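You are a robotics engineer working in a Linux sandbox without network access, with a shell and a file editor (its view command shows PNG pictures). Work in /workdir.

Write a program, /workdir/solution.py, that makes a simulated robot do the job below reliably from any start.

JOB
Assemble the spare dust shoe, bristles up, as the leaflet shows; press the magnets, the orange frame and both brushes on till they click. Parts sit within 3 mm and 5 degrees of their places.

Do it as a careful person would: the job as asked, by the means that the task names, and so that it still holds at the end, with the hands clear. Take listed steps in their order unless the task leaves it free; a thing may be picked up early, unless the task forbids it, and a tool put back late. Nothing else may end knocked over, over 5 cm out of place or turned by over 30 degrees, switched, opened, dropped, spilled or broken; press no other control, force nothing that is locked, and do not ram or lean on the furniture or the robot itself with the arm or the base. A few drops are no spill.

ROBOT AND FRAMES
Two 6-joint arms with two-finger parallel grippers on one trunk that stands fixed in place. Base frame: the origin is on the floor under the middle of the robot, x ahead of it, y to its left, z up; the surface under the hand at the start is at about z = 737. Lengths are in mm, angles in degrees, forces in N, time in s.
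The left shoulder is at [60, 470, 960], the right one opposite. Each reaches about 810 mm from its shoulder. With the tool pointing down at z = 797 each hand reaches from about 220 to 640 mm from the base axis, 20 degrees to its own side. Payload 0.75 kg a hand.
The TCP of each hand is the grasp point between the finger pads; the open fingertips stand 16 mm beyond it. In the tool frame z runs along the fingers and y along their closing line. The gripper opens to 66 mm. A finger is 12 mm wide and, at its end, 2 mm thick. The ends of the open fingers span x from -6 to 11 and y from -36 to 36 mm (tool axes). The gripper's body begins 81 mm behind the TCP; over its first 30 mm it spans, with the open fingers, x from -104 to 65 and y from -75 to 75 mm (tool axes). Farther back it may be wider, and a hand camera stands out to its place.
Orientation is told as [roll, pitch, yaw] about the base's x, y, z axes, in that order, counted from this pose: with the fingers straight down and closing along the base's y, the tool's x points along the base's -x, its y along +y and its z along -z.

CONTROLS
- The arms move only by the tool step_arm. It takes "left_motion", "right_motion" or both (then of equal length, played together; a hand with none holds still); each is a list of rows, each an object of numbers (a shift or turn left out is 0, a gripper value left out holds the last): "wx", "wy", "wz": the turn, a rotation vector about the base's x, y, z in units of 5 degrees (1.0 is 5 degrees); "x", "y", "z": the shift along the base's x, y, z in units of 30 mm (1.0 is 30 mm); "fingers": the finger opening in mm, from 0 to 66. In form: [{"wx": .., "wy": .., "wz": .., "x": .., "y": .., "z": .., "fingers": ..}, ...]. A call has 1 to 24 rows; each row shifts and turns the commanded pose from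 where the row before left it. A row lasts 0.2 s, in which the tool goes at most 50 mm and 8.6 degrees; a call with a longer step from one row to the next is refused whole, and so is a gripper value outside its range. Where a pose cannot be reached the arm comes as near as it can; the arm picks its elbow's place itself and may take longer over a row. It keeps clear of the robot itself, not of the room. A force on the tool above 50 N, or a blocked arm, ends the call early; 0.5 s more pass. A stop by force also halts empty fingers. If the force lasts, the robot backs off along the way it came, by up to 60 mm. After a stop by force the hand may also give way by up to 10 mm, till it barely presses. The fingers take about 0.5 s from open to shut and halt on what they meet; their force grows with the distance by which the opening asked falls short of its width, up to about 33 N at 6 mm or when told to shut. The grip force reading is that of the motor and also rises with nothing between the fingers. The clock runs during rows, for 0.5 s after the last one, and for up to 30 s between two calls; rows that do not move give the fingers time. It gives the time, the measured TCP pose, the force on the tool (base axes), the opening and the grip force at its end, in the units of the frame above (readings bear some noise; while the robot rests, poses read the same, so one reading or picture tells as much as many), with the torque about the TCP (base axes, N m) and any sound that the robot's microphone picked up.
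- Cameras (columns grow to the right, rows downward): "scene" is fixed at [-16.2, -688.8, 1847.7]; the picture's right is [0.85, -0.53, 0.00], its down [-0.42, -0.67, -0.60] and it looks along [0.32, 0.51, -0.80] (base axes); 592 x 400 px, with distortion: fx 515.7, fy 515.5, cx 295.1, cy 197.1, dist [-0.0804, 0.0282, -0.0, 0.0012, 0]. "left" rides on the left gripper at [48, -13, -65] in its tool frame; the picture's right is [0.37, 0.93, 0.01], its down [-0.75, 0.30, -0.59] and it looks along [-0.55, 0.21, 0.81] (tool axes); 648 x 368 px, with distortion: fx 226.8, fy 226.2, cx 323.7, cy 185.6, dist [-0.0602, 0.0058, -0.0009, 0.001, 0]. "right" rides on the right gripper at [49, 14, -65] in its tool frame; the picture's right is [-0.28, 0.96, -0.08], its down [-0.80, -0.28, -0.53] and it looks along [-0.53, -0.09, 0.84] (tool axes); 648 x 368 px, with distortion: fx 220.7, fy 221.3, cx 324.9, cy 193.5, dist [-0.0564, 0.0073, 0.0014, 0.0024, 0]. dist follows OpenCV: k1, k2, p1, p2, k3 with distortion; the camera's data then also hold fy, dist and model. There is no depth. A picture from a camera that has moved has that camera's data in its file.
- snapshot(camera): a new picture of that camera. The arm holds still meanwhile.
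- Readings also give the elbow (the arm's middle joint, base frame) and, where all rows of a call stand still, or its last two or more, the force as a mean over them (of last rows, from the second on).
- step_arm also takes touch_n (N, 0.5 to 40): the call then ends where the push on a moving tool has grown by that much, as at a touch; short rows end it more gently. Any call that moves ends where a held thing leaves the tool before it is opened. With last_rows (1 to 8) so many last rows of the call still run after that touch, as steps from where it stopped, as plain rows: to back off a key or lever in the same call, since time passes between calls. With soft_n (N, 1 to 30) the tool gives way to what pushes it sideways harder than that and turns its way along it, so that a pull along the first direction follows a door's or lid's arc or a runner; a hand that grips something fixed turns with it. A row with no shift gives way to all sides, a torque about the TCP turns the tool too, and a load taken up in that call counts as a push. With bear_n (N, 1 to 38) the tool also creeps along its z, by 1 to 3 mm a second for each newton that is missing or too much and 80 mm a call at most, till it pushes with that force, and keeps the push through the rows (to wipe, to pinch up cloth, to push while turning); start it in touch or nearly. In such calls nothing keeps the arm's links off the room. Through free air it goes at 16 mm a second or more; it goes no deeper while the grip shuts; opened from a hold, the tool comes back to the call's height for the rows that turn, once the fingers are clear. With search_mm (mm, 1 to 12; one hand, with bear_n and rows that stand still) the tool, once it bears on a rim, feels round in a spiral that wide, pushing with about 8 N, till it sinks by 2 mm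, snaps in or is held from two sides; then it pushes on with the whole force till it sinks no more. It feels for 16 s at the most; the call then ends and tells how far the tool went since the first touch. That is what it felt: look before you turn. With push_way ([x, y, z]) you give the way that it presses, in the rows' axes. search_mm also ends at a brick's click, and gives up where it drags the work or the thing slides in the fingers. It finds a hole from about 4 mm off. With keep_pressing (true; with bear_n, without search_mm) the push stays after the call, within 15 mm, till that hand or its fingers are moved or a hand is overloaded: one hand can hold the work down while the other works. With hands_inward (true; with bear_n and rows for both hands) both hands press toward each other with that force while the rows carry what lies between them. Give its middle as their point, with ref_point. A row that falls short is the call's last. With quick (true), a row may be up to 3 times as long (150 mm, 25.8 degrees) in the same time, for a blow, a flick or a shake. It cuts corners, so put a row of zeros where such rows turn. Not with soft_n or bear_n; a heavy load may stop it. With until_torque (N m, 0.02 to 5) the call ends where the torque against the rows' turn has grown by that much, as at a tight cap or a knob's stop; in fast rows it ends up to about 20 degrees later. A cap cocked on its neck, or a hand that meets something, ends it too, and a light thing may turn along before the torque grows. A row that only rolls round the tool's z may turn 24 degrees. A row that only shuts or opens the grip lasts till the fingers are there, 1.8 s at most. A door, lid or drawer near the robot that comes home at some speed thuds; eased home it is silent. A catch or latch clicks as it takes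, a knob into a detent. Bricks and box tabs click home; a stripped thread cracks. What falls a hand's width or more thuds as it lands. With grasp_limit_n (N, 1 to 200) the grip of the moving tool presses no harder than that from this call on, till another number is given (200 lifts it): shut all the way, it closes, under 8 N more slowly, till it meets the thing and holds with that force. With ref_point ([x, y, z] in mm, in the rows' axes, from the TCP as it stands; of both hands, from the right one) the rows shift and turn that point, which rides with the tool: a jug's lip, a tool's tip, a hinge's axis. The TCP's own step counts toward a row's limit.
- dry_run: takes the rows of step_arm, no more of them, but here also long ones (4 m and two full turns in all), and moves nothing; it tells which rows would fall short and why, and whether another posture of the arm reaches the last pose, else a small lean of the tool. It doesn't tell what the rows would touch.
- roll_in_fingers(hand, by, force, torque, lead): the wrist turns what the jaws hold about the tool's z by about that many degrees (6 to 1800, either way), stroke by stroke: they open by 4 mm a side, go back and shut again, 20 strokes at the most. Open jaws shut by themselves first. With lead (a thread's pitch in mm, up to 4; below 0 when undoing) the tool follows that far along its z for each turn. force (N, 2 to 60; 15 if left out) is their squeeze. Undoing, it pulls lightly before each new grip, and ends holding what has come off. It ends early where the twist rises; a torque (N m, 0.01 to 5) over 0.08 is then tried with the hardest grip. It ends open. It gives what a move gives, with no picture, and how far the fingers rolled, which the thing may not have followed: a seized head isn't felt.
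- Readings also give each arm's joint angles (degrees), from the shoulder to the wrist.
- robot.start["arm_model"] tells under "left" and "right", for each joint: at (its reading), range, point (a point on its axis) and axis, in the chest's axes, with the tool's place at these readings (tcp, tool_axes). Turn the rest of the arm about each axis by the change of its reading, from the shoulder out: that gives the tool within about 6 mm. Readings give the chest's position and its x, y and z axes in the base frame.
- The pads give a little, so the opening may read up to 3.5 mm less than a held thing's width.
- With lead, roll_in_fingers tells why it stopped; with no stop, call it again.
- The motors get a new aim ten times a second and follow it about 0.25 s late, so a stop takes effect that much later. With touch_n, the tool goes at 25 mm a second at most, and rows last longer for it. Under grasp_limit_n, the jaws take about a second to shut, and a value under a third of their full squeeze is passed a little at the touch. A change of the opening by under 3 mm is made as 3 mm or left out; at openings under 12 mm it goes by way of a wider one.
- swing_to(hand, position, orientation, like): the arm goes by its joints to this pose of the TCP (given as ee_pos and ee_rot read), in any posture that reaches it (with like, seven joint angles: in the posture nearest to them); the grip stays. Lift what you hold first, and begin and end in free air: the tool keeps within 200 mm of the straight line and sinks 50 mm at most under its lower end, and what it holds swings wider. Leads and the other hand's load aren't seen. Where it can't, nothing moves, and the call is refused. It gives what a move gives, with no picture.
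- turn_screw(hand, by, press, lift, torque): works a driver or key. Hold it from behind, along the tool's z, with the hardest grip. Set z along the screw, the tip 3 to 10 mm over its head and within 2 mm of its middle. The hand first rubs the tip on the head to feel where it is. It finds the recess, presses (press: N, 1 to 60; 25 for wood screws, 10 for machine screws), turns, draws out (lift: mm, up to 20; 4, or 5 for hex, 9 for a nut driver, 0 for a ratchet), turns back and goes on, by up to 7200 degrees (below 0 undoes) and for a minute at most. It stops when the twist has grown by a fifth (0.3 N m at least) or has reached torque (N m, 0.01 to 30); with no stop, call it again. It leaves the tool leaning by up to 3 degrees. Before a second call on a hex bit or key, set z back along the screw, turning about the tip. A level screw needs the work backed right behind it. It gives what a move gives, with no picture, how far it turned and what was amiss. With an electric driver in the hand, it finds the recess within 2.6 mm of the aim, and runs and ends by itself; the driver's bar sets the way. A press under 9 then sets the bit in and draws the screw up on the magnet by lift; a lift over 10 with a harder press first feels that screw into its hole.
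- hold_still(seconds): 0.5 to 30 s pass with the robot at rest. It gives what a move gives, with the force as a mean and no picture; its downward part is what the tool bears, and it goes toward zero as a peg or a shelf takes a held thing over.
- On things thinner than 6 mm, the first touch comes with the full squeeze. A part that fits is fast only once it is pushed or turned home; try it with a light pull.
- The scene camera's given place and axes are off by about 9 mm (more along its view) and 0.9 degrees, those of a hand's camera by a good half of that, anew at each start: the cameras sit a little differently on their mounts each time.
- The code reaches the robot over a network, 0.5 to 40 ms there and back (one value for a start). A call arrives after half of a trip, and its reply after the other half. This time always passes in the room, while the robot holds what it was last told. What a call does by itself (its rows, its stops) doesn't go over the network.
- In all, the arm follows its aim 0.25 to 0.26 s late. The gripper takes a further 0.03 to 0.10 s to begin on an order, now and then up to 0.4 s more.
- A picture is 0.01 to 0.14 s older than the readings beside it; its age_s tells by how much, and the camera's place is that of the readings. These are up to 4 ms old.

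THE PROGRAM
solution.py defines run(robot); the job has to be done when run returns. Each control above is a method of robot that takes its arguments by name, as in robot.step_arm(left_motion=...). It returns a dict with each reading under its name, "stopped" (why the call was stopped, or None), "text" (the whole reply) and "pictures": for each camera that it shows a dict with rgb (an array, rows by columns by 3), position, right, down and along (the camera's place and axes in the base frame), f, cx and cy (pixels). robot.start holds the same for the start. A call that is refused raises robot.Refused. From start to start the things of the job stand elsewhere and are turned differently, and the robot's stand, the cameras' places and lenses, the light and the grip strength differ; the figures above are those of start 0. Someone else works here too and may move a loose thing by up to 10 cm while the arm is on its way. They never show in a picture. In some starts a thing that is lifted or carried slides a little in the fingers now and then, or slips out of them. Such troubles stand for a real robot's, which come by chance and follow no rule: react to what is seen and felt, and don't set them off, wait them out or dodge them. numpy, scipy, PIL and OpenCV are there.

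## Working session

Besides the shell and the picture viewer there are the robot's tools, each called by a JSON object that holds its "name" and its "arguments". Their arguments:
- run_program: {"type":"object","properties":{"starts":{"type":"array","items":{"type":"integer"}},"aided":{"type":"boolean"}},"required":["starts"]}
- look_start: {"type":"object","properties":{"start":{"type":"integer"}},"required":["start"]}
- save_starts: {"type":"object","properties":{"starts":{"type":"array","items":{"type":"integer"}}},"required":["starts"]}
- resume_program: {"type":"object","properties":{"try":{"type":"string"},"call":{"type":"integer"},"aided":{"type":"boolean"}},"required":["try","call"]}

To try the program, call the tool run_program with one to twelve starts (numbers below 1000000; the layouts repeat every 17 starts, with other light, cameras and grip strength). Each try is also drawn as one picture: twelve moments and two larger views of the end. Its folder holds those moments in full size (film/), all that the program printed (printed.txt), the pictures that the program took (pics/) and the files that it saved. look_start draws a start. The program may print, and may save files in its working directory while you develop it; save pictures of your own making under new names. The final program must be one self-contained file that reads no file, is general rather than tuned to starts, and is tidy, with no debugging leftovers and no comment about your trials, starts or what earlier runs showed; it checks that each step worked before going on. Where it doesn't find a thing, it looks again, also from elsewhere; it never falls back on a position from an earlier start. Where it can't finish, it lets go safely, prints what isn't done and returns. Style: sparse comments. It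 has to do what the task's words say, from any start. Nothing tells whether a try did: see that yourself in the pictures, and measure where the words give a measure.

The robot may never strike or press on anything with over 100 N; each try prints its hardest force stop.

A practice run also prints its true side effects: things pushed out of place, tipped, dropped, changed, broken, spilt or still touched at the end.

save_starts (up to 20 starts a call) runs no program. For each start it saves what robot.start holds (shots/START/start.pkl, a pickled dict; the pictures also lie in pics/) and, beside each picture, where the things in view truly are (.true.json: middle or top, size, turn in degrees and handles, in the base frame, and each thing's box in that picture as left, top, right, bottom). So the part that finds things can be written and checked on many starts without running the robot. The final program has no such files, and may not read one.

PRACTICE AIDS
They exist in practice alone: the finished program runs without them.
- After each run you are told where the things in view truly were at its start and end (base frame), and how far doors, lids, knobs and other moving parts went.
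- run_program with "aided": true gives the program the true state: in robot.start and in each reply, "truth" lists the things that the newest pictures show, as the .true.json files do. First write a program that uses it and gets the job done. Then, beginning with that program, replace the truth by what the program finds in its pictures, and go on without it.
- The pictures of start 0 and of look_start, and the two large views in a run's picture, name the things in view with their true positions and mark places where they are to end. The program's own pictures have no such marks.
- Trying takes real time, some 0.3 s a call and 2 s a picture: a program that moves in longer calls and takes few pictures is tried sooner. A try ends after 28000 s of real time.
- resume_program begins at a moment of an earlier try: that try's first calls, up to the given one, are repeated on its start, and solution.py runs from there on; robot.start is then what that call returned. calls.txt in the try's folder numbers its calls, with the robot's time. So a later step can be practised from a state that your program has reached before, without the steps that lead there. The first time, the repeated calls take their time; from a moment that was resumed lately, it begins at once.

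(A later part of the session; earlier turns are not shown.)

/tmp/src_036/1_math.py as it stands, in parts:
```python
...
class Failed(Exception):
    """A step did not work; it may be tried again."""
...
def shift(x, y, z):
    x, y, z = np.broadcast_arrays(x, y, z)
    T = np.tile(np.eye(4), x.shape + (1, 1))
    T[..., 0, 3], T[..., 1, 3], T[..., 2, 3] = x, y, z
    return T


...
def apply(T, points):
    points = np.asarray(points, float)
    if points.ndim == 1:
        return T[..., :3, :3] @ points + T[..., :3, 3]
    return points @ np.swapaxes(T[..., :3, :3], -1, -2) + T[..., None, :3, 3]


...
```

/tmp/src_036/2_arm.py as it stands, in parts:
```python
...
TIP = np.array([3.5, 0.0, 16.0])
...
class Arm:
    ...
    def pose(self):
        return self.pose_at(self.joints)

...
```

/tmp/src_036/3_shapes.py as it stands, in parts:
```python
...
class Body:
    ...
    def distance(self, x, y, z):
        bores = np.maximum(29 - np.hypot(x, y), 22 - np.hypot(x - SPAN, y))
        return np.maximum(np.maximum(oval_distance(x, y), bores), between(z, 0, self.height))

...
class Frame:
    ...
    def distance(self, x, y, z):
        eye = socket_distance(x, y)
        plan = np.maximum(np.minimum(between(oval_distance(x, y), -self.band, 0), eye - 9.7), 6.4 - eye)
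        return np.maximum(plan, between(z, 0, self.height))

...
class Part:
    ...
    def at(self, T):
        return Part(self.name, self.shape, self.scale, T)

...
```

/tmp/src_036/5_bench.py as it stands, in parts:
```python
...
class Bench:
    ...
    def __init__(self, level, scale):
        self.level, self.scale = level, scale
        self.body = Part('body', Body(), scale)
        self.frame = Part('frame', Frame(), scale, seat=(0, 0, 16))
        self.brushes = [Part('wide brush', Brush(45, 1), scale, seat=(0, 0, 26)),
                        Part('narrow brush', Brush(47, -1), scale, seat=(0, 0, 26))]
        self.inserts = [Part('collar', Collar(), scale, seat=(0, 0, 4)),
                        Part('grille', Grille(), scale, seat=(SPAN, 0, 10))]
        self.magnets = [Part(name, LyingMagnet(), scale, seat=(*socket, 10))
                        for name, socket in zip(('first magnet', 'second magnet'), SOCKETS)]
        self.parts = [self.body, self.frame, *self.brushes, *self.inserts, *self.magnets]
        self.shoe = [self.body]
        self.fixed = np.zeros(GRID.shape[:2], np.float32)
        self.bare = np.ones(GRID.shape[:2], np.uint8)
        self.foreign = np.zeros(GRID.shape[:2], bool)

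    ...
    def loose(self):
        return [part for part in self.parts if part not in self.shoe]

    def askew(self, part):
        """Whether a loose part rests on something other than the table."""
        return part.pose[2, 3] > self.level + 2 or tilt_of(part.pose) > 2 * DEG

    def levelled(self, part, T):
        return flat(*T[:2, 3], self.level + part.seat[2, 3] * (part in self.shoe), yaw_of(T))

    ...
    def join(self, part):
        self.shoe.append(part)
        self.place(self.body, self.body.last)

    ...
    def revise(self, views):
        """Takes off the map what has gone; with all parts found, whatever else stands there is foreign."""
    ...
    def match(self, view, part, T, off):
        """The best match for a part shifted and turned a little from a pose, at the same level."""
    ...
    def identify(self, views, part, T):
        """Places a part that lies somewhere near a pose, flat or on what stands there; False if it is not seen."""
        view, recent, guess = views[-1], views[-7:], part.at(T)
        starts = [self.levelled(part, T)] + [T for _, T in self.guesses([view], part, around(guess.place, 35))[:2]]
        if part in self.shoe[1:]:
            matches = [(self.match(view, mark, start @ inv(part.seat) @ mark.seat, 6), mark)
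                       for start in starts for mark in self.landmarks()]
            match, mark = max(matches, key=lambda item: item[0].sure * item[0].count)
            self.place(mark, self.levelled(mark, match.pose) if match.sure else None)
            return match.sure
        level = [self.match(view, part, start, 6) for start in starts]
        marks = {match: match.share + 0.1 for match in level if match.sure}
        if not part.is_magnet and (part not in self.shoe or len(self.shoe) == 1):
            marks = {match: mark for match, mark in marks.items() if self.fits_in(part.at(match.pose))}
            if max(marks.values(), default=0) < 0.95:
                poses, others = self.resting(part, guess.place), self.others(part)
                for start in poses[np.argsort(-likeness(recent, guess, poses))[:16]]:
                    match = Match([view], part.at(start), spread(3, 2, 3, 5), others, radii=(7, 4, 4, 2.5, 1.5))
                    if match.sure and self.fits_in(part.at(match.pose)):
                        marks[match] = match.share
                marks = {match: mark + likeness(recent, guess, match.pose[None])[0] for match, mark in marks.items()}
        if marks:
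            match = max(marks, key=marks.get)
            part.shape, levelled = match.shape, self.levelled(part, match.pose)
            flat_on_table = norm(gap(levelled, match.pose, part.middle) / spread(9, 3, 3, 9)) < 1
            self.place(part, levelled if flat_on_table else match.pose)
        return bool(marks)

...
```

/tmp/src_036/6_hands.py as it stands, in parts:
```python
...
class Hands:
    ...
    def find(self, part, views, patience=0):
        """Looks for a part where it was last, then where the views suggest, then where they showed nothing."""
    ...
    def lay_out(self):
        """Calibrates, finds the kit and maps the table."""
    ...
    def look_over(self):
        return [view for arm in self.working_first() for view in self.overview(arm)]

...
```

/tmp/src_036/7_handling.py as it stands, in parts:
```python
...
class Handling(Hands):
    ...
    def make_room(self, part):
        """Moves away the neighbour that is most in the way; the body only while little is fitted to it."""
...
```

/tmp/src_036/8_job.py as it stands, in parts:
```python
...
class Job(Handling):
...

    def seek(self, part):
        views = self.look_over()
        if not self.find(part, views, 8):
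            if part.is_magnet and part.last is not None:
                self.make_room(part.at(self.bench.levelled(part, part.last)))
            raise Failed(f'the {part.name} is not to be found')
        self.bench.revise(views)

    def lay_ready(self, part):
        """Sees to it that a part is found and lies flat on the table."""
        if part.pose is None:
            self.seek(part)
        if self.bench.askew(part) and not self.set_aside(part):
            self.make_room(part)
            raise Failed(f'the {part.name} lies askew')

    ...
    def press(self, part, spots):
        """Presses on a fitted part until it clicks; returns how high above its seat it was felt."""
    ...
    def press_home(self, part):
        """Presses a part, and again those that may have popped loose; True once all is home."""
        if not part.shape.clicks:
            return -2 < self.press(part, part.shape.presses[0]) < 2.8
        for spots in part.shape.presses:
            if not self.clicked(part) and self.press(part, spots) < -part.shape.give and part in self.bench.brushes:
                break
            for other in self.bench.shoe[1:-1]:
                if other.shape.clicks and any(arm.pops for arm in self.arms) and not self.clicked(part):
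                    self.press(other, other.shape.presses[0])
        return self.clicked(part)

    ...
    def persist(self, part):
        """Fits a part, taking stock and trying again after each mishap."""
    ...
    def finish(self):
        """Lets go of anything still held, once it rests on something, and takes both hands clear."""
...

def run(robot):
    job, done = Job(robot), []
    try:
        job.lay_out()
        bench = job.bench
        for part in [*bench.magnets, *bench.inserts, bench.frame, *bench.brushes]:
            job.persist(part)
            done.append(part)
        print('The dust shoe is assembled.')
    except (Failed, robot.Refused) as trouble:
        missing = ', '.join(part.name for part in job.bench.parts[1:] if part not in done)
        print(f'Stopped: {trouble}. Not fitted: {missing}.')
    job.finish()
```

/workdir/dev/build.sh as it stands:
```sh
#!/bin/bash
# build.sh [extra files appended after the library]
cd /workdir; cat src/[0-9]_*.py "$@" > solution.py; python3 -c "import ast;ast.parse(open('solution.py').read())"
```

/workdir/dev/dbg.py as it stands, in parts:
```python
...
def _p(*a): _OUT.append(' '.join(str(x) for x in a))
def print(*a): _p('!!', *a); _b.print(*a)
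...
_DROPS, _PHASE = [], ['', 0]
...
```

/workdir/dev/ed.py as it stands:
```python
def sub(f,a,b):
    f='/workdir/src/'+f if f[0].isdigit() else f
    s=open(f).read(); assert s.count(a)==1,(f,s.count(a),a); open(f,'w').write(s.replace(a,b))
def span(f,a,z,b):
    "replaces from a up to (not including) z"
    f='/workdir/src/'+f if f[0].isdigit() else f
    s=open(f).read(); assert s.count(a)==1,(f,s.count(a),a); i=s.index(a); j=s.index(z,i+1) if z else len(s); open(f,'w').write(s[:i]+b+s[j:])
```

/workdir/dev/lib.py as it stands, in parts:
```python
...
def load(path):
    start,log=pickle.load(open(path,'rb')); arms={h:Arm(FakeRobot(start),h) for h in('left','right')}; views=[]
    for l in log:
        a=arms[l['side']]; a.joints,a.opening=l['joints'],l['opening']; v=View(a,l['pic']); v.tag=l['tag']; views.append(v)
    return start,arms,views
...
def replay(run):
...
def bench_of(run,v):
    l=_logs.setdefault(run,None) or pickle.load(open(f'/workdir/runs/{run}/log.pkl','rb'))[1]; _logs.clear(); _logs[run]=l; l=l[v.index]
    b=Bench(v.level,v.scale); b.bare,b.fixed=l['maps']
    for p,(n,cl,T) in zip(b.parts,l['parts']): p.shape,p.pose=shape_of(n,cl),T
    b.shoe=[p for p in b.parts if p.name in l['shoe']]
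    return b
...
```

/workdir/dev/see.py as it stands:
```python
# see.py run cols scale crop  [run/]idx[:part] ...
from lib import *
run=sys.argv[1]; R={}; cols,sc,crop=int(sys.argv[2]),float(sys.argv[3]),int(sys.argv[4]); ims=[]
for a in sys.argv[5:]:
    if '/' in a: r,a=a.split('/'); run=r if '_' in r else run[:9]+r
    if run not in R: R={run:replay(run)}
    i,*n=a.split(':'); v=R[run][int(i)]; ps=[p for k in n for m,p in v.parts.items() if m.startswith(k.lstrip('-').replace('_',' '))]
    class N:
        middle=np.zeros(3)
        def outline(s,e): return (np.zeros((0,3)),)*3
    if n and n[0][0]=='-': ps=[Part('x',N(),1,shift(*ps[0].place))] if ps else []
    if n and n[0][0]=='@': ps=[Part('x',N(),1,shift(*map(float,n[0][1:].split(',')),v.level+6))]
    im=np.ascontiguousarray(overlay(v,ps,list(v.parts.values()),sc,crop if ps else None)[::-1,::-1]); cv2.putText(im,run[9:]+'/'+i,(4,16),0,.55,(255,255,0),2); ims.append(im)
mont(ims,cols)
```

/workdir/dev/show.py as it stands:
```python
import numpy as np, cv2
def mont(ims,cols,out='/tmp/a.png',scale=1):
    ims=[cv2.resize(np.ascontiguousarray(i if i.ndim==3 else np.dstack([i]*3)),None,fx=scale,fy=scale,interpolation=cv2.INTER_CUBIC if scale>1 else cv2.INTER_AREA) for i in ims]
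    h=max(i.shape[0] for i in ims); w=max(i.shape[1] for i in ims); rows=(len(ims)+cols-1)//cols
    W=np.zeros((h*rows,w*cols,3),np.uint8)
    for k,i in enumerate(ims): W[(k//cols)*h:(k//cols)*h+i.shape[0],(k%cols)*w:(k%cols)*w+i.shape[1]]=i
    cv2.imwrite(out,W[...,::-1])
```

```bash
cd /workdir && dev/brief.sh 037 | grep -E "==|again|recover" | cut -c1-330 | sed 's/<the held thing left the tool> !! Trying again: the left hand lost its hold.//; s/!! Trying again://' | uniq -f2; sed -n '/INSERT collar/,$p' runs/037_start72/out.txt | grep -v settle | cut -c1-130 | head -70
```

```text
== /workdir/runs/037_start68
[second magnet 181] narrow:R[471,-238]/0 put second:R[518,-187]/9 put second:R[444,-111]/39 put second:L[345,3]/0 (t#48)  the second magnet is not where it was. 
[recover 247] no(#55second) no(#56second) second:L[271,55]/0 ins. <snap>@8 
[frame 413] frame:R[358,-132]/0 put frame:L[345,-111]/24 ins !! TEST DROP ('frame', 'insert', 0, 0.4874027494402766)  
[recover 452] frame:R[397,-23]/0 #94  something stands on the free table. 
[recover 483] frame:R[396,-23]/0 put frame:L[366,-108]/24 ins. <snap>@8 
[narrow brush 605] narrow:L[422,-13]/0 (t#118) #118  the narrow brush has moved. 
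[recover 611] narrow:L[435,-14]/0 ins !! TEST DROP ('narrow', 'insert', 0, 0.8690200834728483) <thud>  
[recover 651] narrow:L[472,200]/0 ins.@8 <snap> !! The dust shoe is assembled. cpu 108 MB 528
== /workdir/runs/037_start69
[collar 321] collar:L[498,240]/0 ins !! TEST DROP ('collar', 'insert', 0, 0.546681408875662)  
[recover 336] collar:L[487,229]/0 ins.@8 press@8 h1.2 
[narrow brush 568] narrow:L[498,342]/0 ins !! TEST DROP ('narrow', 'insert', 1, 0.40338866494085757)  
[recover 587] narrow:L[367,296]/0 (h#118) put narrow:L[459,336]/0 ins.@8 t0.8/2 press <snap>@8 h-13.5 !! The dust shoe is assembled. cpu 100 MB 535
== /workdir/runs/037_start70
[first magnet 79 level 734.2 scale 0.992] body:L[573,-6]/36 put first:R[424,-210]/44 put first:L[405,117]/0 ins !! TEST DROP ('first', 'insert', 0, 0.8620536893457174)  
[recover 137] no(#38first) no(#39first) no(#40first) no(#47first) search no(#49first) search no(#51first) no(#52first) no(#53first) no(#54first) search search search search no(#59first) search search body:L[429,270]/12 put  the first magnet is not to be found. 
[recover 268] first:L[430,233]/0 put body:L[567,57]/12 put first:L[420,138]/9 put first:L[429,162]/39 put first:L[414,147]/0 ins....@8 press <snap> h1.8 
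[second magnet 429] second:L[346,14]/0 put second:L[525,168]/34 #99  the wide brush has moved. 
[recover 452] second:L[527,166]/34 put second:L[402,156]/0 ins. <snap>@8 
[narrow brush 704] narrow:R[554,-202]/12 put narrow:L[423,15]/0 ins !! TEST DROP ('narrow', 'insert', 1, 0.9026951332619144)  
[recover 745] narrow:L[414,315]/0 put narrow:L[417,114]/0 ins.@8 t0.4/1 press <snap>@8 h-12.4 !! The dust shoe is assembled. cpu 139 MB 602
== /workdir/runs/037_start71
[first magnet 77 level 739.2 scale 0.973] collar:L[482,391]/0 put body:L[557,82]/12 put first:L[352,-5]/0 put first:L[396,243]/44 put first:L[450,213]/0 ins !! TEST DROP ('first', 'insert', 0, 0.8512727729070428)  
[recover 174] wide:L[541,256]/0 put body:L[444,345]/12 put first:L[474,280]/39 put first:L[477,192]/0 ins...... <snap>@8 
[narrow brush 685] narrow:L[555,378]/0 ins !! TEST DROP ('narrow', 'insert', 0, 0.9190970268771006)  
[recover 704] narrow:L[468,244]/0 (t#133) (h#134) put narrow:L[432,141]/0 ins.o@8 RIDEt4.9/6.o@8 RIDEt4.7/6 (h#144).o@8 (h#145) t2.2/3 press (t#146) h-inf  the narrow brush is not home. 
[recover 814] narrow:L[463,236]/0 (t#156) put narrow:L[441,138]/0 ins.o@8 t0.2/2 press (t#165) (t#166)@24 <snap>@30 h-13.5 !! The dust shoe is assembled. cpu 127 MB 567
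== /workdir/runs/037_start72
[first magnet 82 level 736.7 scale 0.994] wide:L[415,387]/0 put body:L[454,159]/0 put first:R[370,-80]/9 put first:L[348,12]/44 #34  something stands on the free table. 
[recover 152] first:L[350,11]/44 put first:L[381,45]/0 ins.... <snap>@8 
[second magnet 243] second:L[371,-17]/34 #54  something stands on the free table. 
[recover 251] second:L[371,-17]/34 put second:L[387,15]/0 ins !! TEST DROP ('second', 'insert', 1, 0.42071799990314385)  
[recover 308] body:L[409,254]/0 put second:L[470,277]/0 ins. <snap>@8 
[collar 384] collar:L[267,335]/12 ins.@8 press@8 h-9.4  the collar is not home. 
[recover 428] collar:L[414,63]/0 (t#99)  the collar is not where it was. 
[recover 462] no(#106collar) body:L[406,99]/0 put collar:L[411,57]/0 (t#118) #118  the collar has moved. 
[recover 534] no(#125collar) no(#132collar) search search search search search search search search  the collar is not to be found. 
[recover 610] no(#147collar) no(#154collar) search search search search search search search search  the collar is not to be found. 
[recover 684] no(#169collar) no(#176collar) search search search search search search search search  the collar is not to be found. 
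[recover 762] no(#191collar) no(#198collar) search search search search search search search search  the collar is not to be found. 
[recover 839] no(#213collar) no(#220collar) search search search search search search search search  the collar is not to be found. 
[recover 915] no(#235collar) no(#242collar) search search search search search search search search  the collar is not to be found. 
[recover 992] no(#257collar) no(#264collar) search search search search search search search search  the collar is not to be found. !! Stopped: the collar is not to be found. Not fitted: frame, wide brush, narrow brush, collar, grille. cpu 184 MB 714
== /workdir/runs/037_start73
[grille 263] grille:L[430,-15]/12 put grille:L[489,201]/0 ins !! TEST DROP ('grille', 'insert', 1, 0.7922260956274261)  
[recover 301] no(#64grille) grille:L[411,437]/0 (t#65) (t#66) put grille:L[504,330]/0 ins.@8 press@8 h1.2 
[frame 386] frame:L[421,124]/0 ins !! TEST DROP ('frame', 'insert', 0, 0.9499396004775011) <stopped in row 8 (left hand): the held thing left the tool;>  the left hand lost its hold.  
[recover 404] frame:L[486,164]/0 ins. <snap>@8 
== /workdir/runs/037_start74
[collar 225] collar:R[572,-57]/24 put collar:L[420,18]/0 ins !! TEST DROP ('collar', 'insert', 1, 0.4635181544594207)  
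[recover 268] collar:L[445,445]/0 (t#61) put collar:L[459,282]/0 ins.@8 press@8 h-1.0 
[narrow brush 482] narrow:R[445,-106]/0 put narrow:L[411,-12]/0 ins !! TEST DROP ('narrow', 'insert', 0, 0.6544832186618557)  
[recover 521] narrow:L[574,255]/0 ins.o@8 t1.2/1 press@8 <snap>@17 h-15.9 !! The dust shoe is assembled. cpu 89 MB 504
== /workdir/runs/037_start75
[first magnet 81 level 730.1 scale 0.986] body:L[494,70]/12 put first:R[291,-100]/18 put first:L[435,-51]/34 #29  the collar has moved. 
[recover 130] no(#36collar) first:L[436,-51]/34 put first:L[426,36]/0 ins.. <snap>@8 
[wide brush 429] wide:R[492,-160]/0 put wide:L[360,-9]/0 ins !! TEST DROP ('wide', 'insert', 0, 0.37877960289428736)  
[recover 469] wide:L[368,71]/0 ins.@8 t0.5/1 press <snap> h-14.7 
[narrow brush 542] narrow:L[456,273]/0 ins !! TEST DROP ('narrow', 'insert', 0, 0.48598287659278977)  
[recover 557] no(#113narrow) narrow:L[473,277]/0 ins. <snap>@8 !! The dust shoe is assembled. cpu 103 MB 540
INSERT collar call 396
   held #86 [ 0.01 -0.08 -0.11 -0.1  -0.    0.08]
   track #86 body  [-1.16  0.08  0.25] share 0.98 n 146 
   held #87 [-0.04  0.01 -0.04  0.07 -0.04 -0.06]
   track #87 body  [ 0.22 -0.03  0.02] share 0.97 n 118 
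   peck [ 0.44 -0.23 -5.56 -0.01  0.03  0.06] F 2
   bear 8 [  0.66  -0.73 -15.5    0.08   0.25   0.51] F 12 open 55.8
PRESS collar 27.0 call 412
   track #88 body  [-0.24 -0.33  0.4 ] share 0.98 n 126 
   track #89 body  [0.1  0.   0.09] share 0.99 n 93 
   bear 8 [ -6.44   0.53 -14.4    0.82   1.12  -0.25] F 5 open 0.0
   HEIGHT -9.4
!! Trying again: the collar is not home.
CHECKPOINT recover 428 
CONFIRM #96 body [437. 107.] True Body [405.8  98.8 752.6] dz 0.0 tilt 0.0
CONFIRM #97 frame [310. 128.] True Frame [305.4 128.4 740.7] dz 0.0 tilt 0.0
CONFIRM #98 collar [451.  71.] True Collar [414.3  63.  758.1] dz 10.4 tilt 2.0
PICK collar left at [414.  63.] grip [ 0.  0. 13.] lean 0 call 457
   track #99 collar  LOST share 0.53 n 32 
   width 56.6 closed 55.8 lifted 65.8
!! Trying again: the collar is not where it was.
CHECKPOINT recover 462 
CONFIRM #106 collar [414.  63.] False Collar
CONFIRM #113 collar [414.  63.] True Collar [410.8  57.2 747.7] dz 0.0 tilt 0.0
PICK body left at [406.  99.] grip [ 87. -31.   5.] lean 0 call 508
   track #114 body  [-0.22  0.06 -0.21] share 0.91 n 117 
   track #115 body  [ 0.   -0.24  0.1 ] share 0.94 n 101 
   held #116 [ 0.27 -0.66 -0.03 -0.2   0.21  0.01]
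   width 22.9 closed 24.8 lifted 24.8
PUT body [396. 252.] -52
   held #117 [-0.04  0.01 -0.02  0.14 -0.04  0.08]
PICK collar left at [411.  57.] grip [ 0.  0. 13.] lean 0 call 529
   track #118 collar  LOST share 0.00 n 0 
   SURPRISE #118 the collar has moved
   width 56.6 closed 24.8 lifted 65.8
!! Trying again: the collar has moved.
CHECKPOINT recover 534 
CONFIRM #125 collar [411.  57.] False Collar
CONFIRM #132 collar [411.  57.] False Collar
SEARCH [438. -57. 737.]
SEARCH [417. 207. 737.]
SEARCH [474. -18. 737.]
SEARCH [357. 273. 737.]
SEARCH [444. 378. 737.]
SEARCH [ 456. -105.  737.]
SEARCH [330. 129. 737.]
SEARCH [591. -81. 737.]
!! Trying again: the collar is not to be found.
CHECKPOINT recover 610 
CONFIRM #147 collar [411.  57.] False Collar
CONFIRM #154 collar [411.  57.] False Collar
SEARCH [438. -57. 737.]
SEARCH [357. 276. 737.]
SEARCH [417. 207. 737.]
SEARCH [459. 372. 737.]
SEARCH [468. -15. 737.]
SEARCH [ 462. -102.  737.]
SEARCH [330. 129. 737.]
SEARCH [591. -81. 737.]
!! Trying again: the collar is not to be found.
CHECKPOINT recover 684 
CONFIRM #169 collar [411.  57.] False Collar
CONFIRM #176 collar [411.  57.] False Collar
SEARCH [438. -57. 737.]
SEARCH [357. 276. 737.]
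SEARCH [417. 207. 737.]
SEARCH [453. 375. 737.]
SEARCH [486. -39. 737.]
SEARCH [330. 129. 737.]
SEARCH [588. -81. 737.]
```

```bash
cd /workdir && sed -n '/PRESS collar/,/HEIGHT/p' runs/037_start72/out.txt; cd dev; python3 - <<'E'
from lib import *
M=pickle.load(open('/workdir/runs/037_start72/moves.pkl','rb'))
log=pickle.load(open('/workdir/runs/037_start72/log.pkl','rb'))[1]
for i in (87,88,89,90,96): print(i,[(t['centre'],t['tilt']) for t in log[i]['truth'] if t['name'] in('spindle collar','dust shoe body')])
for m in M:
    if 412<=m['call']<=430: print(m['call'],apply(m['T'],TIP).round(1),m['T'][:3,2].round(2),m['T'][:3,0].round(2),m['force'],m['opening'])
E
python3 see.py 037_start72 2 1.2 0 89:collar 98:collar 99:collar 113:collar
```

```text
PRESS collar 27.0 call 412
   track #88 body  [-0.24 -0.33  0.4 ] share 0.98 n 126 
   track #89 body  [0.1  0.   0.09] share 0.99 n 93 
   settle x3 [ 0.37 -0.12  0.28  0.01 -0.12  0.24]
   bear 8 [ -6.44   0.53 -14.4    0.82   1.12  -0.25] F 5 open 0.0
   HEIGHT -9.4
87 [([444.0, 107.0, 747.0], 0), ([458.0, 72.0, 780.0], 0)]
88 [([444.0, 107.0, 747.0], 0), ([459.0, 70.0, 754.0], 0)]
89 [([444.0, 107.0, 747.0], 0), ([459.0, 70.0, 754.0], 0)]
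90 [([413.0, 98.0, 747.0], 0), ([418.0, 59.0, 754.0], 0)]
96 [([413.0, 98.0, 747.0], 0), ([418.0, 59.0, 754.0], 0)]
412 [452.6  72.1 833.3] [ 0.18 -0.07 -0.98] [-0.91  0.38 -0.19] [ 0.7 -1.3 -5.5] 65.8
413 [441.4  95.9 838. ] [-0.  0. -1.] [-0.37  0.93  0.  ] [-12.   10.8   0.2] 65.8
416 [442.2  95.4 837.5] [-0.  0. -1.] [-0.37  0.93  0.  ] [-8.2  8.2  1.2] 0.0
417 [443.   94.4 778.1] [-0. -0. -1.] [-0.37  0.93 -0.  ] [ 1.6 -0.3  3. ] 0.0
420 [440.3  95.7 767.4] [ 0. -0. -1.] [-0.37  0.93 -0.  ] [ 1.2 -0.6  3.7] 0.0
421 [440.7  95.4 765.4] [-0.  0. -1.] [-0.37  0.93  0.  ] [ 2.3 -1.5  4.4] 0.0
422 [441.8  95.5 767.9] [ 0.  0. -1.] [-0.38  0.93 -0.  ] [ 2.3 -1.4  3.1] 0.0
423 [442.2  95.4 763.1] [-0.  0. -1.] [-0.37  0.93  0.  ] [ 1.6 -2.2  6.1] 0.0
424 [435.   96.2 753.2] [-0.02  0.01 -1.  ] [-0.37  0.93  0.02] [-1.4 -1.   5.3] 0.0
425 [434.9  96.4 753.4] [-0.02  0.02 -1.  ] [-0.37  0.93  0.02] [-5.   4.9  0.8] 0.0
426 [441.4  96.9 837.4] [-0.  0. -1.] [-0.37  0.93  0.  ] [-0.7  0.7 -4.8] 0.0
427 [443.2  95.2 840.5] [ 0.01 -0.01 -1.  ] [-0.37  0.93 -0.01] [ 8.6 -8.2 -2.6] 12.0
428 [443.6  95.2 842.3] [ 0.01 -0.01 -1.  ] [-0.37  0.93 -0.01] [-2.4  1.1 -4.8] 12.0
429 [248.5 229.4 967.3] [ 0.01 -0.01 -1.  ] [-0.96  0.27 -0.01] [ 6.1 -5.7  0.7] 65.8
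```

View /tmp/a.png

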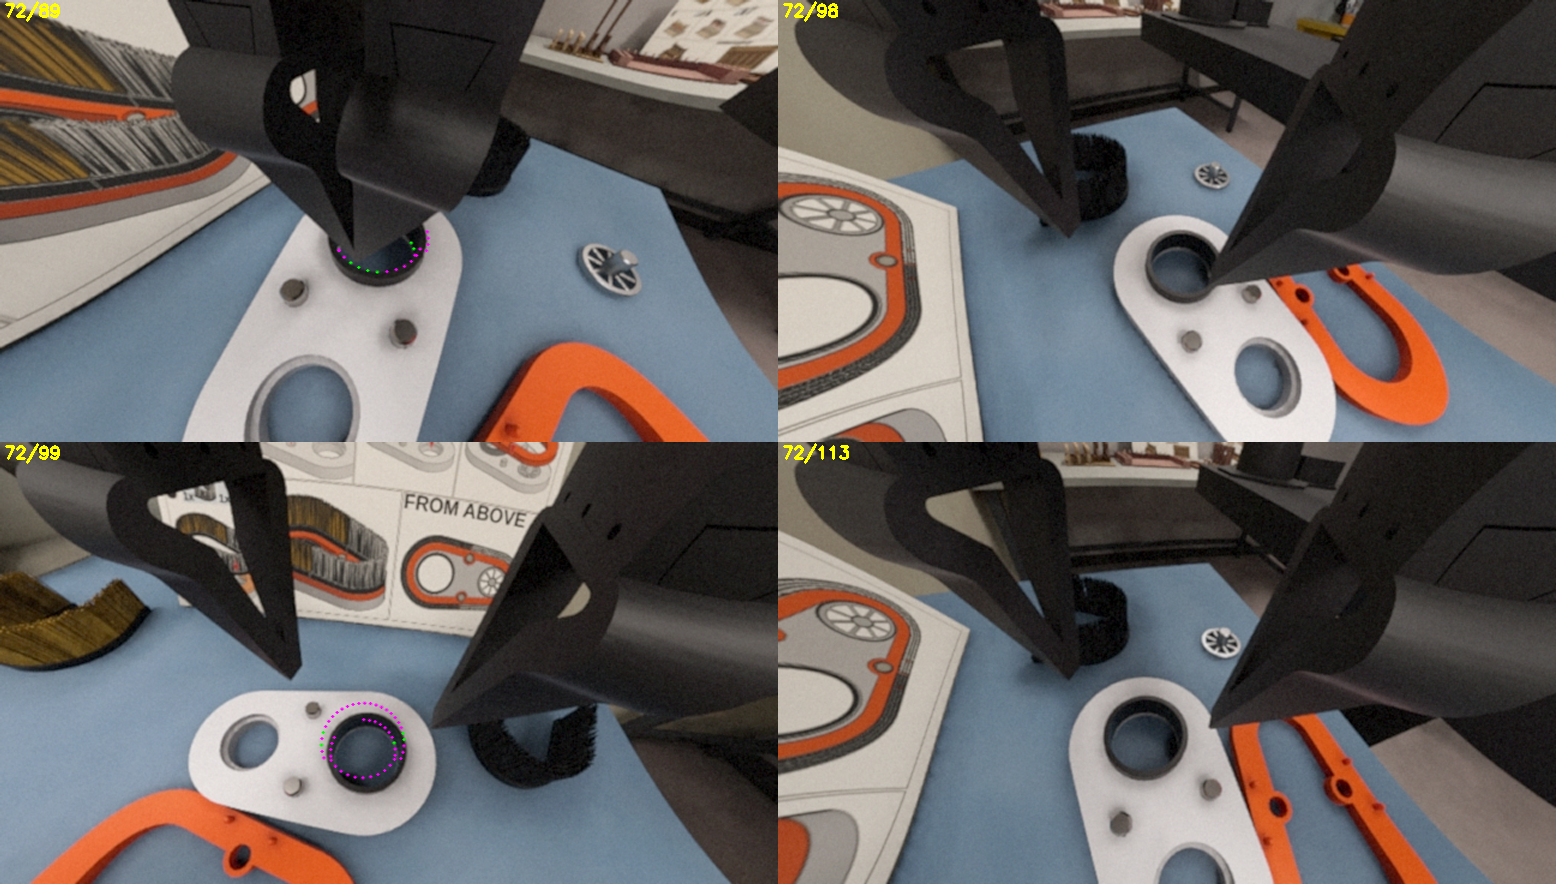

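```bash
cd /workdir/dev && cat > /tmp/e.py <<'E'
from ed import *
sub('5_bench.py', """        level = [self.match(view, part, start, 6) for start in starts]
""", """        if part.shape.colour != 'metal' and self.body.pose is not None:
            starts.append(self.body.pose @ part.seat)
        level = [self.match(view, part, start, 6) for start in starts]
""")
span('8_job.py', "    def seek(self", "    def lay_ready", '''    def seek(self, part):
        bench, views = self.bench, self.look_over()
        if self.find(part, views, 8):
            return bench.revise(views)
        if part.is_magnet and part.last is not None:
            self.make_room(part.at(bench.levelled(part, part.last)))
        elif part.last is not None:
            # It may have gone along with the body.
            part.last = bench.body.last @ part.seat
        raise Failed(f'the {part.name} is not to be found')

''')
sub('8_job.py', "return -2 < self.press(part, part.shape.presses[0]) < 2.8", "return any(-2 < self.press(part, part.shape.presses[0]) < 2.8 for _ in range(2))")
span('8_job.py', "def run(robot)", None, '''def run(robot):
    job, done = Job(robot), 0
    try:
        job.lay_out()
        for part in job.bench.steps:
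            job.persist(part)
            done += 1
        print('The dust shoe is assembled.')
    except (Failed, robot.Refused) as trouble:
        missing = ', '.join(part.name for part in job.bench.steps[done:])
        print(f'Stopped: {trouble}. Not fitted: {missing}.')
    job.finish()
''')
sub('5_bench.py', """        self.shoe = [self.body]
""", """        self.steps = [*self.magnets, *self.inserts, self.frame, *self.brushes]
        self.shoe = [self.body]
""")
E
PYTHONPATH=. python3 /tmp/e.py; cat > /tmp/t.py <<'E'
from lib import *
run='037_start72'; V=replay(run)
for i in (98,106,113):
    v=V[i]; b=bench_of(run,v); c=b.inserts[0]
    for p in b.parts: p.last=p.pose
    m=b.match(v,c,b.body.pose@c.seat,6); print(m.share,m.count)
    print(i,b.identify(V[i-7:i+1],c,shift(414,63,741)), c.pose is not None and (c.pose[:3,3]-[0,0,b.level]))
# false positives: empty seats
for run in ('037_start72','036_start62','036_start61'):
    V=replay(run); res={}
    for v in V[22::2]:
        b=bench_of(run,v)
        if b.body.pose is None or v.load: continue
        for p in b.loose():
            if p.shape.colour!='metal' and p.pose is not None and not b.askew(p):
                m=b.match(v,p,b.body.pose@p.seat,6)
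                if m.sure: res.setdefault(p.name,[]).append((v.index,round(m.share,2),m.count))
    print(run,res)
E
PYTHONPATH=. python3 /tmp/t.py; cat state.sh
```

```text
#!/bin/bash
# state.sh checkpoint-file [parts] : builds solution.py that goes on from the checkpoint
(echo -n "_STATE = '"; cat "$1"; echo "'"; echo "_COUNT = ${2:-9}"; echo "_RECOVER = 'recover' in '$1'") > /tmp/state.py
/workdir/dev/build.sh dev/dbg.py /tmp/state.pyTraceback (most recent call last):
  File "/tmp/t.py", line 1, in <module>
    from lib import *
  File "/workdir/dev/lib.py", line 2, in <module>
    for _f in sorted(glob.glob('/workdir/src/[0-9]_*.py')): exec(compile(open(_f).read(),_f,'exec'))
                                                            ~~~~^^^^^^^^^^^^^^^^^^^^^^^^^^^^^^^^^^^^
  File "/workdir/src/1_math.py", line 10, in <module>
    import cv2
ModuleNotFoundError: No module named 'cv2'
```

```bash
cd /workdir/dev && python3 - < /tmp/t.py
```

```text
0.7674418604651163 33
98 True [410.64  59.35   3.97]
0.75 45
106 True [410.54  59.42   3.97]
0.8214285714285714 46
113 True [410.87  59.46   3.97]
037_start72 {'frame': [(56, 0.57, 80), (70, 1.0, 35), (100, 0.67, 42), (102, 1.0, 19), (112, 0.9, 18), (128, 1.0, 24), (146, 1.0, 23), (150, 0.95, 21), (168, 1.0, 26), (172, 1.0, 26), (186, 0.58, 82), (194, 1.0, 22), (212, 1.0, 25), (216, 1.0, 22), (238, 1.0, 24), (256, 0.96, 22), (260, 1.0, 25), (272, 0.76, 19)], 'wide brush': [(70, 0.64, 46), (102, 0.79, 22), (112, 0.68, 28), (114, 0.63, 34), (182, 0.58, 48), (208, 0.55, 56), (242, 0.57, 52), (268, 0.59, 33)], 'collar': [(70, 0.88, 15), (114, 0.7, 16), (120, 0.82, 45)], 'narrow brush': [(88, 0.56, 41), (100, 0.57, 45), (106, 0.62, 56), (128, 0.71, 39), (146, 0.77, 40), (150, 0.7, 35), (168, 0.69, 41), (172, 0.7, 40), (194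, 0.72, 36), (212, 0.73, 41), (216, 0.75, 39), (238, 0.74, 39), (256, 0.74, 39), (260, 0.72, 42)]}
036_start62 {'narrow brush': [(26, 0.55, 36), (62, 0.74, 20)]}
036_start61 {'wide brush': [(24, 0.6, 27), (86, 0.56, 54), (90, 0.86, 43)]}
```

```bash
cd /workdir/dev && python3 - <<'E'
from ed import *
sub('5_bench.py', """        if part.shape.colour != 'metal' and self.body.pose is not None:
""", """        if isinstance(part.shape, Collar) and self.body.pose is not None and self.body.distance(guess.place) < 35:
""")
E
cd ..; dev/state.sh runs/037_start72/cp_428_recover.z 2
```

```text
(no output)
```

{"name": "resume_program", "arguments": {"try": "037_start72", "call": 428, "aided": true}}

```text
start 72: the program ran to its end; ended at 995 s after 140 calls; force stops 0; side effects: none; picture: runs/038_start72/film.png
truly, at the start (base frame, mm): dust shoe body middle [461.0, 158.0, 747.0], turned -78.0 degrees; spindle collar middle [274.0, 334.0, 750.0], turned 48.0 degrees; hose grille middle [321.0, -35.0, 749.0], turned -176.0 degrees; magnet plug middle [377.0, -17.0, 745.0], turned -13.0 degrees; magnet plug middle [377.0, -80.0, 745.0], turned 122.0 degrees; brush frame middle [317.0, 127.0, 747.0], turned -94.0 degrees; wide brush middle [421.0, 383.0, 761.0], turned 88.0 degrees; narrow brush middle [458.0, -68.0, 761.0], turned 162.0 degrees; leaflet middle [658.0, 130.0, 872.0], turned -83.0 degrees; selector knob middle [500.0, 500.0, 751.0], turned -46.0 degrees; selector knob middle [438.0, 523.0, 751.0], turned -105.0 degrees; crank handle middle [418.0, 573.0, 750.0], turned -124.0 degrees; jog wheel middle [271.0, 561.0, 751.0], turned -102.0 degrees
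truly, at the end (base frame, mm): dust shoe body middle [410.0, 99.0, 747.0], turned 96.0 degrees; spindle collar middle [415.0, 60.0, 754.0], turned 7.0 degrees; hose grille middle [405.0, 147.0, 759.0], turned 8.0 degrees; magnet plug middle [437.0, 109.0, 756.0], turned 25.0 degrees; magnet plug middle [382.0, 103.0, 756.0], turned -148.0 degrees; brush frame middle [312.0, 127.0, 747.0], turned -91.0 degrees; wide brush middle [467.0, 397.0, 761.0], turned 13.0 degrees; narrow brush middle [458.0, -68.0, 761.0], turned 162.0 degrees; jog wheel middle [271.0, 561.0, 751.0], turned -102.0 degrees; selector knob middle [438.0, 523.0, 751.0], turned -105.0 degrees; crank handle middle [418.0, 573.0, 750.0], turned -124.0 degrees; front shell middle [337.0, 650.0, 746.0], turned -89.0 degrees; selector knob middle [500.0, 500.0, 751.0], turned -46.0 degrees; controller case middle [342.0, 749.0, 750.0], turned -83.0 degrees
```

```bash
cd /workdir && dev/brief.sh 038; cat > /tmp/drops.py <<'E'

_run2 = run
def run(robot):
    r = np.random.default_rng(int(abs(robot.start['left_ee_pos'][0] * 10 + robot.start['pictures']['left']['f'] * 100)))
    names = ['first', 'second', 'collar', 'grille', 'frame', 'wide', 'narrow']
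    _DROPS.append((['', 'first', 'body'][r.choice(3, p=[.3, .5, .2])], 'put', 0, float(r.uniform(0.3, 1.0))))
    _DROPS.append((names[r.integers(1, 6)], 'insert', int(r.random() < 0.4), float(r.uniform(0.5, 1.0))))
    _p('DROPS', _DROPS)
    _run2(robot)
E
dev/build.sh dev/dbg.py /tmp/drops.py
```

```text
== /workdir/runs/038_start72

[recover 428] 
[collar 457] collar:L[411,60]/0 put collar:L[411,228]/0 (h#15) ins..@8 press@8 h0.2 
[grille 523] grille:L[314,-35]/0 ins.@8 press@8 h0.8 cpu 12 MB 320
```

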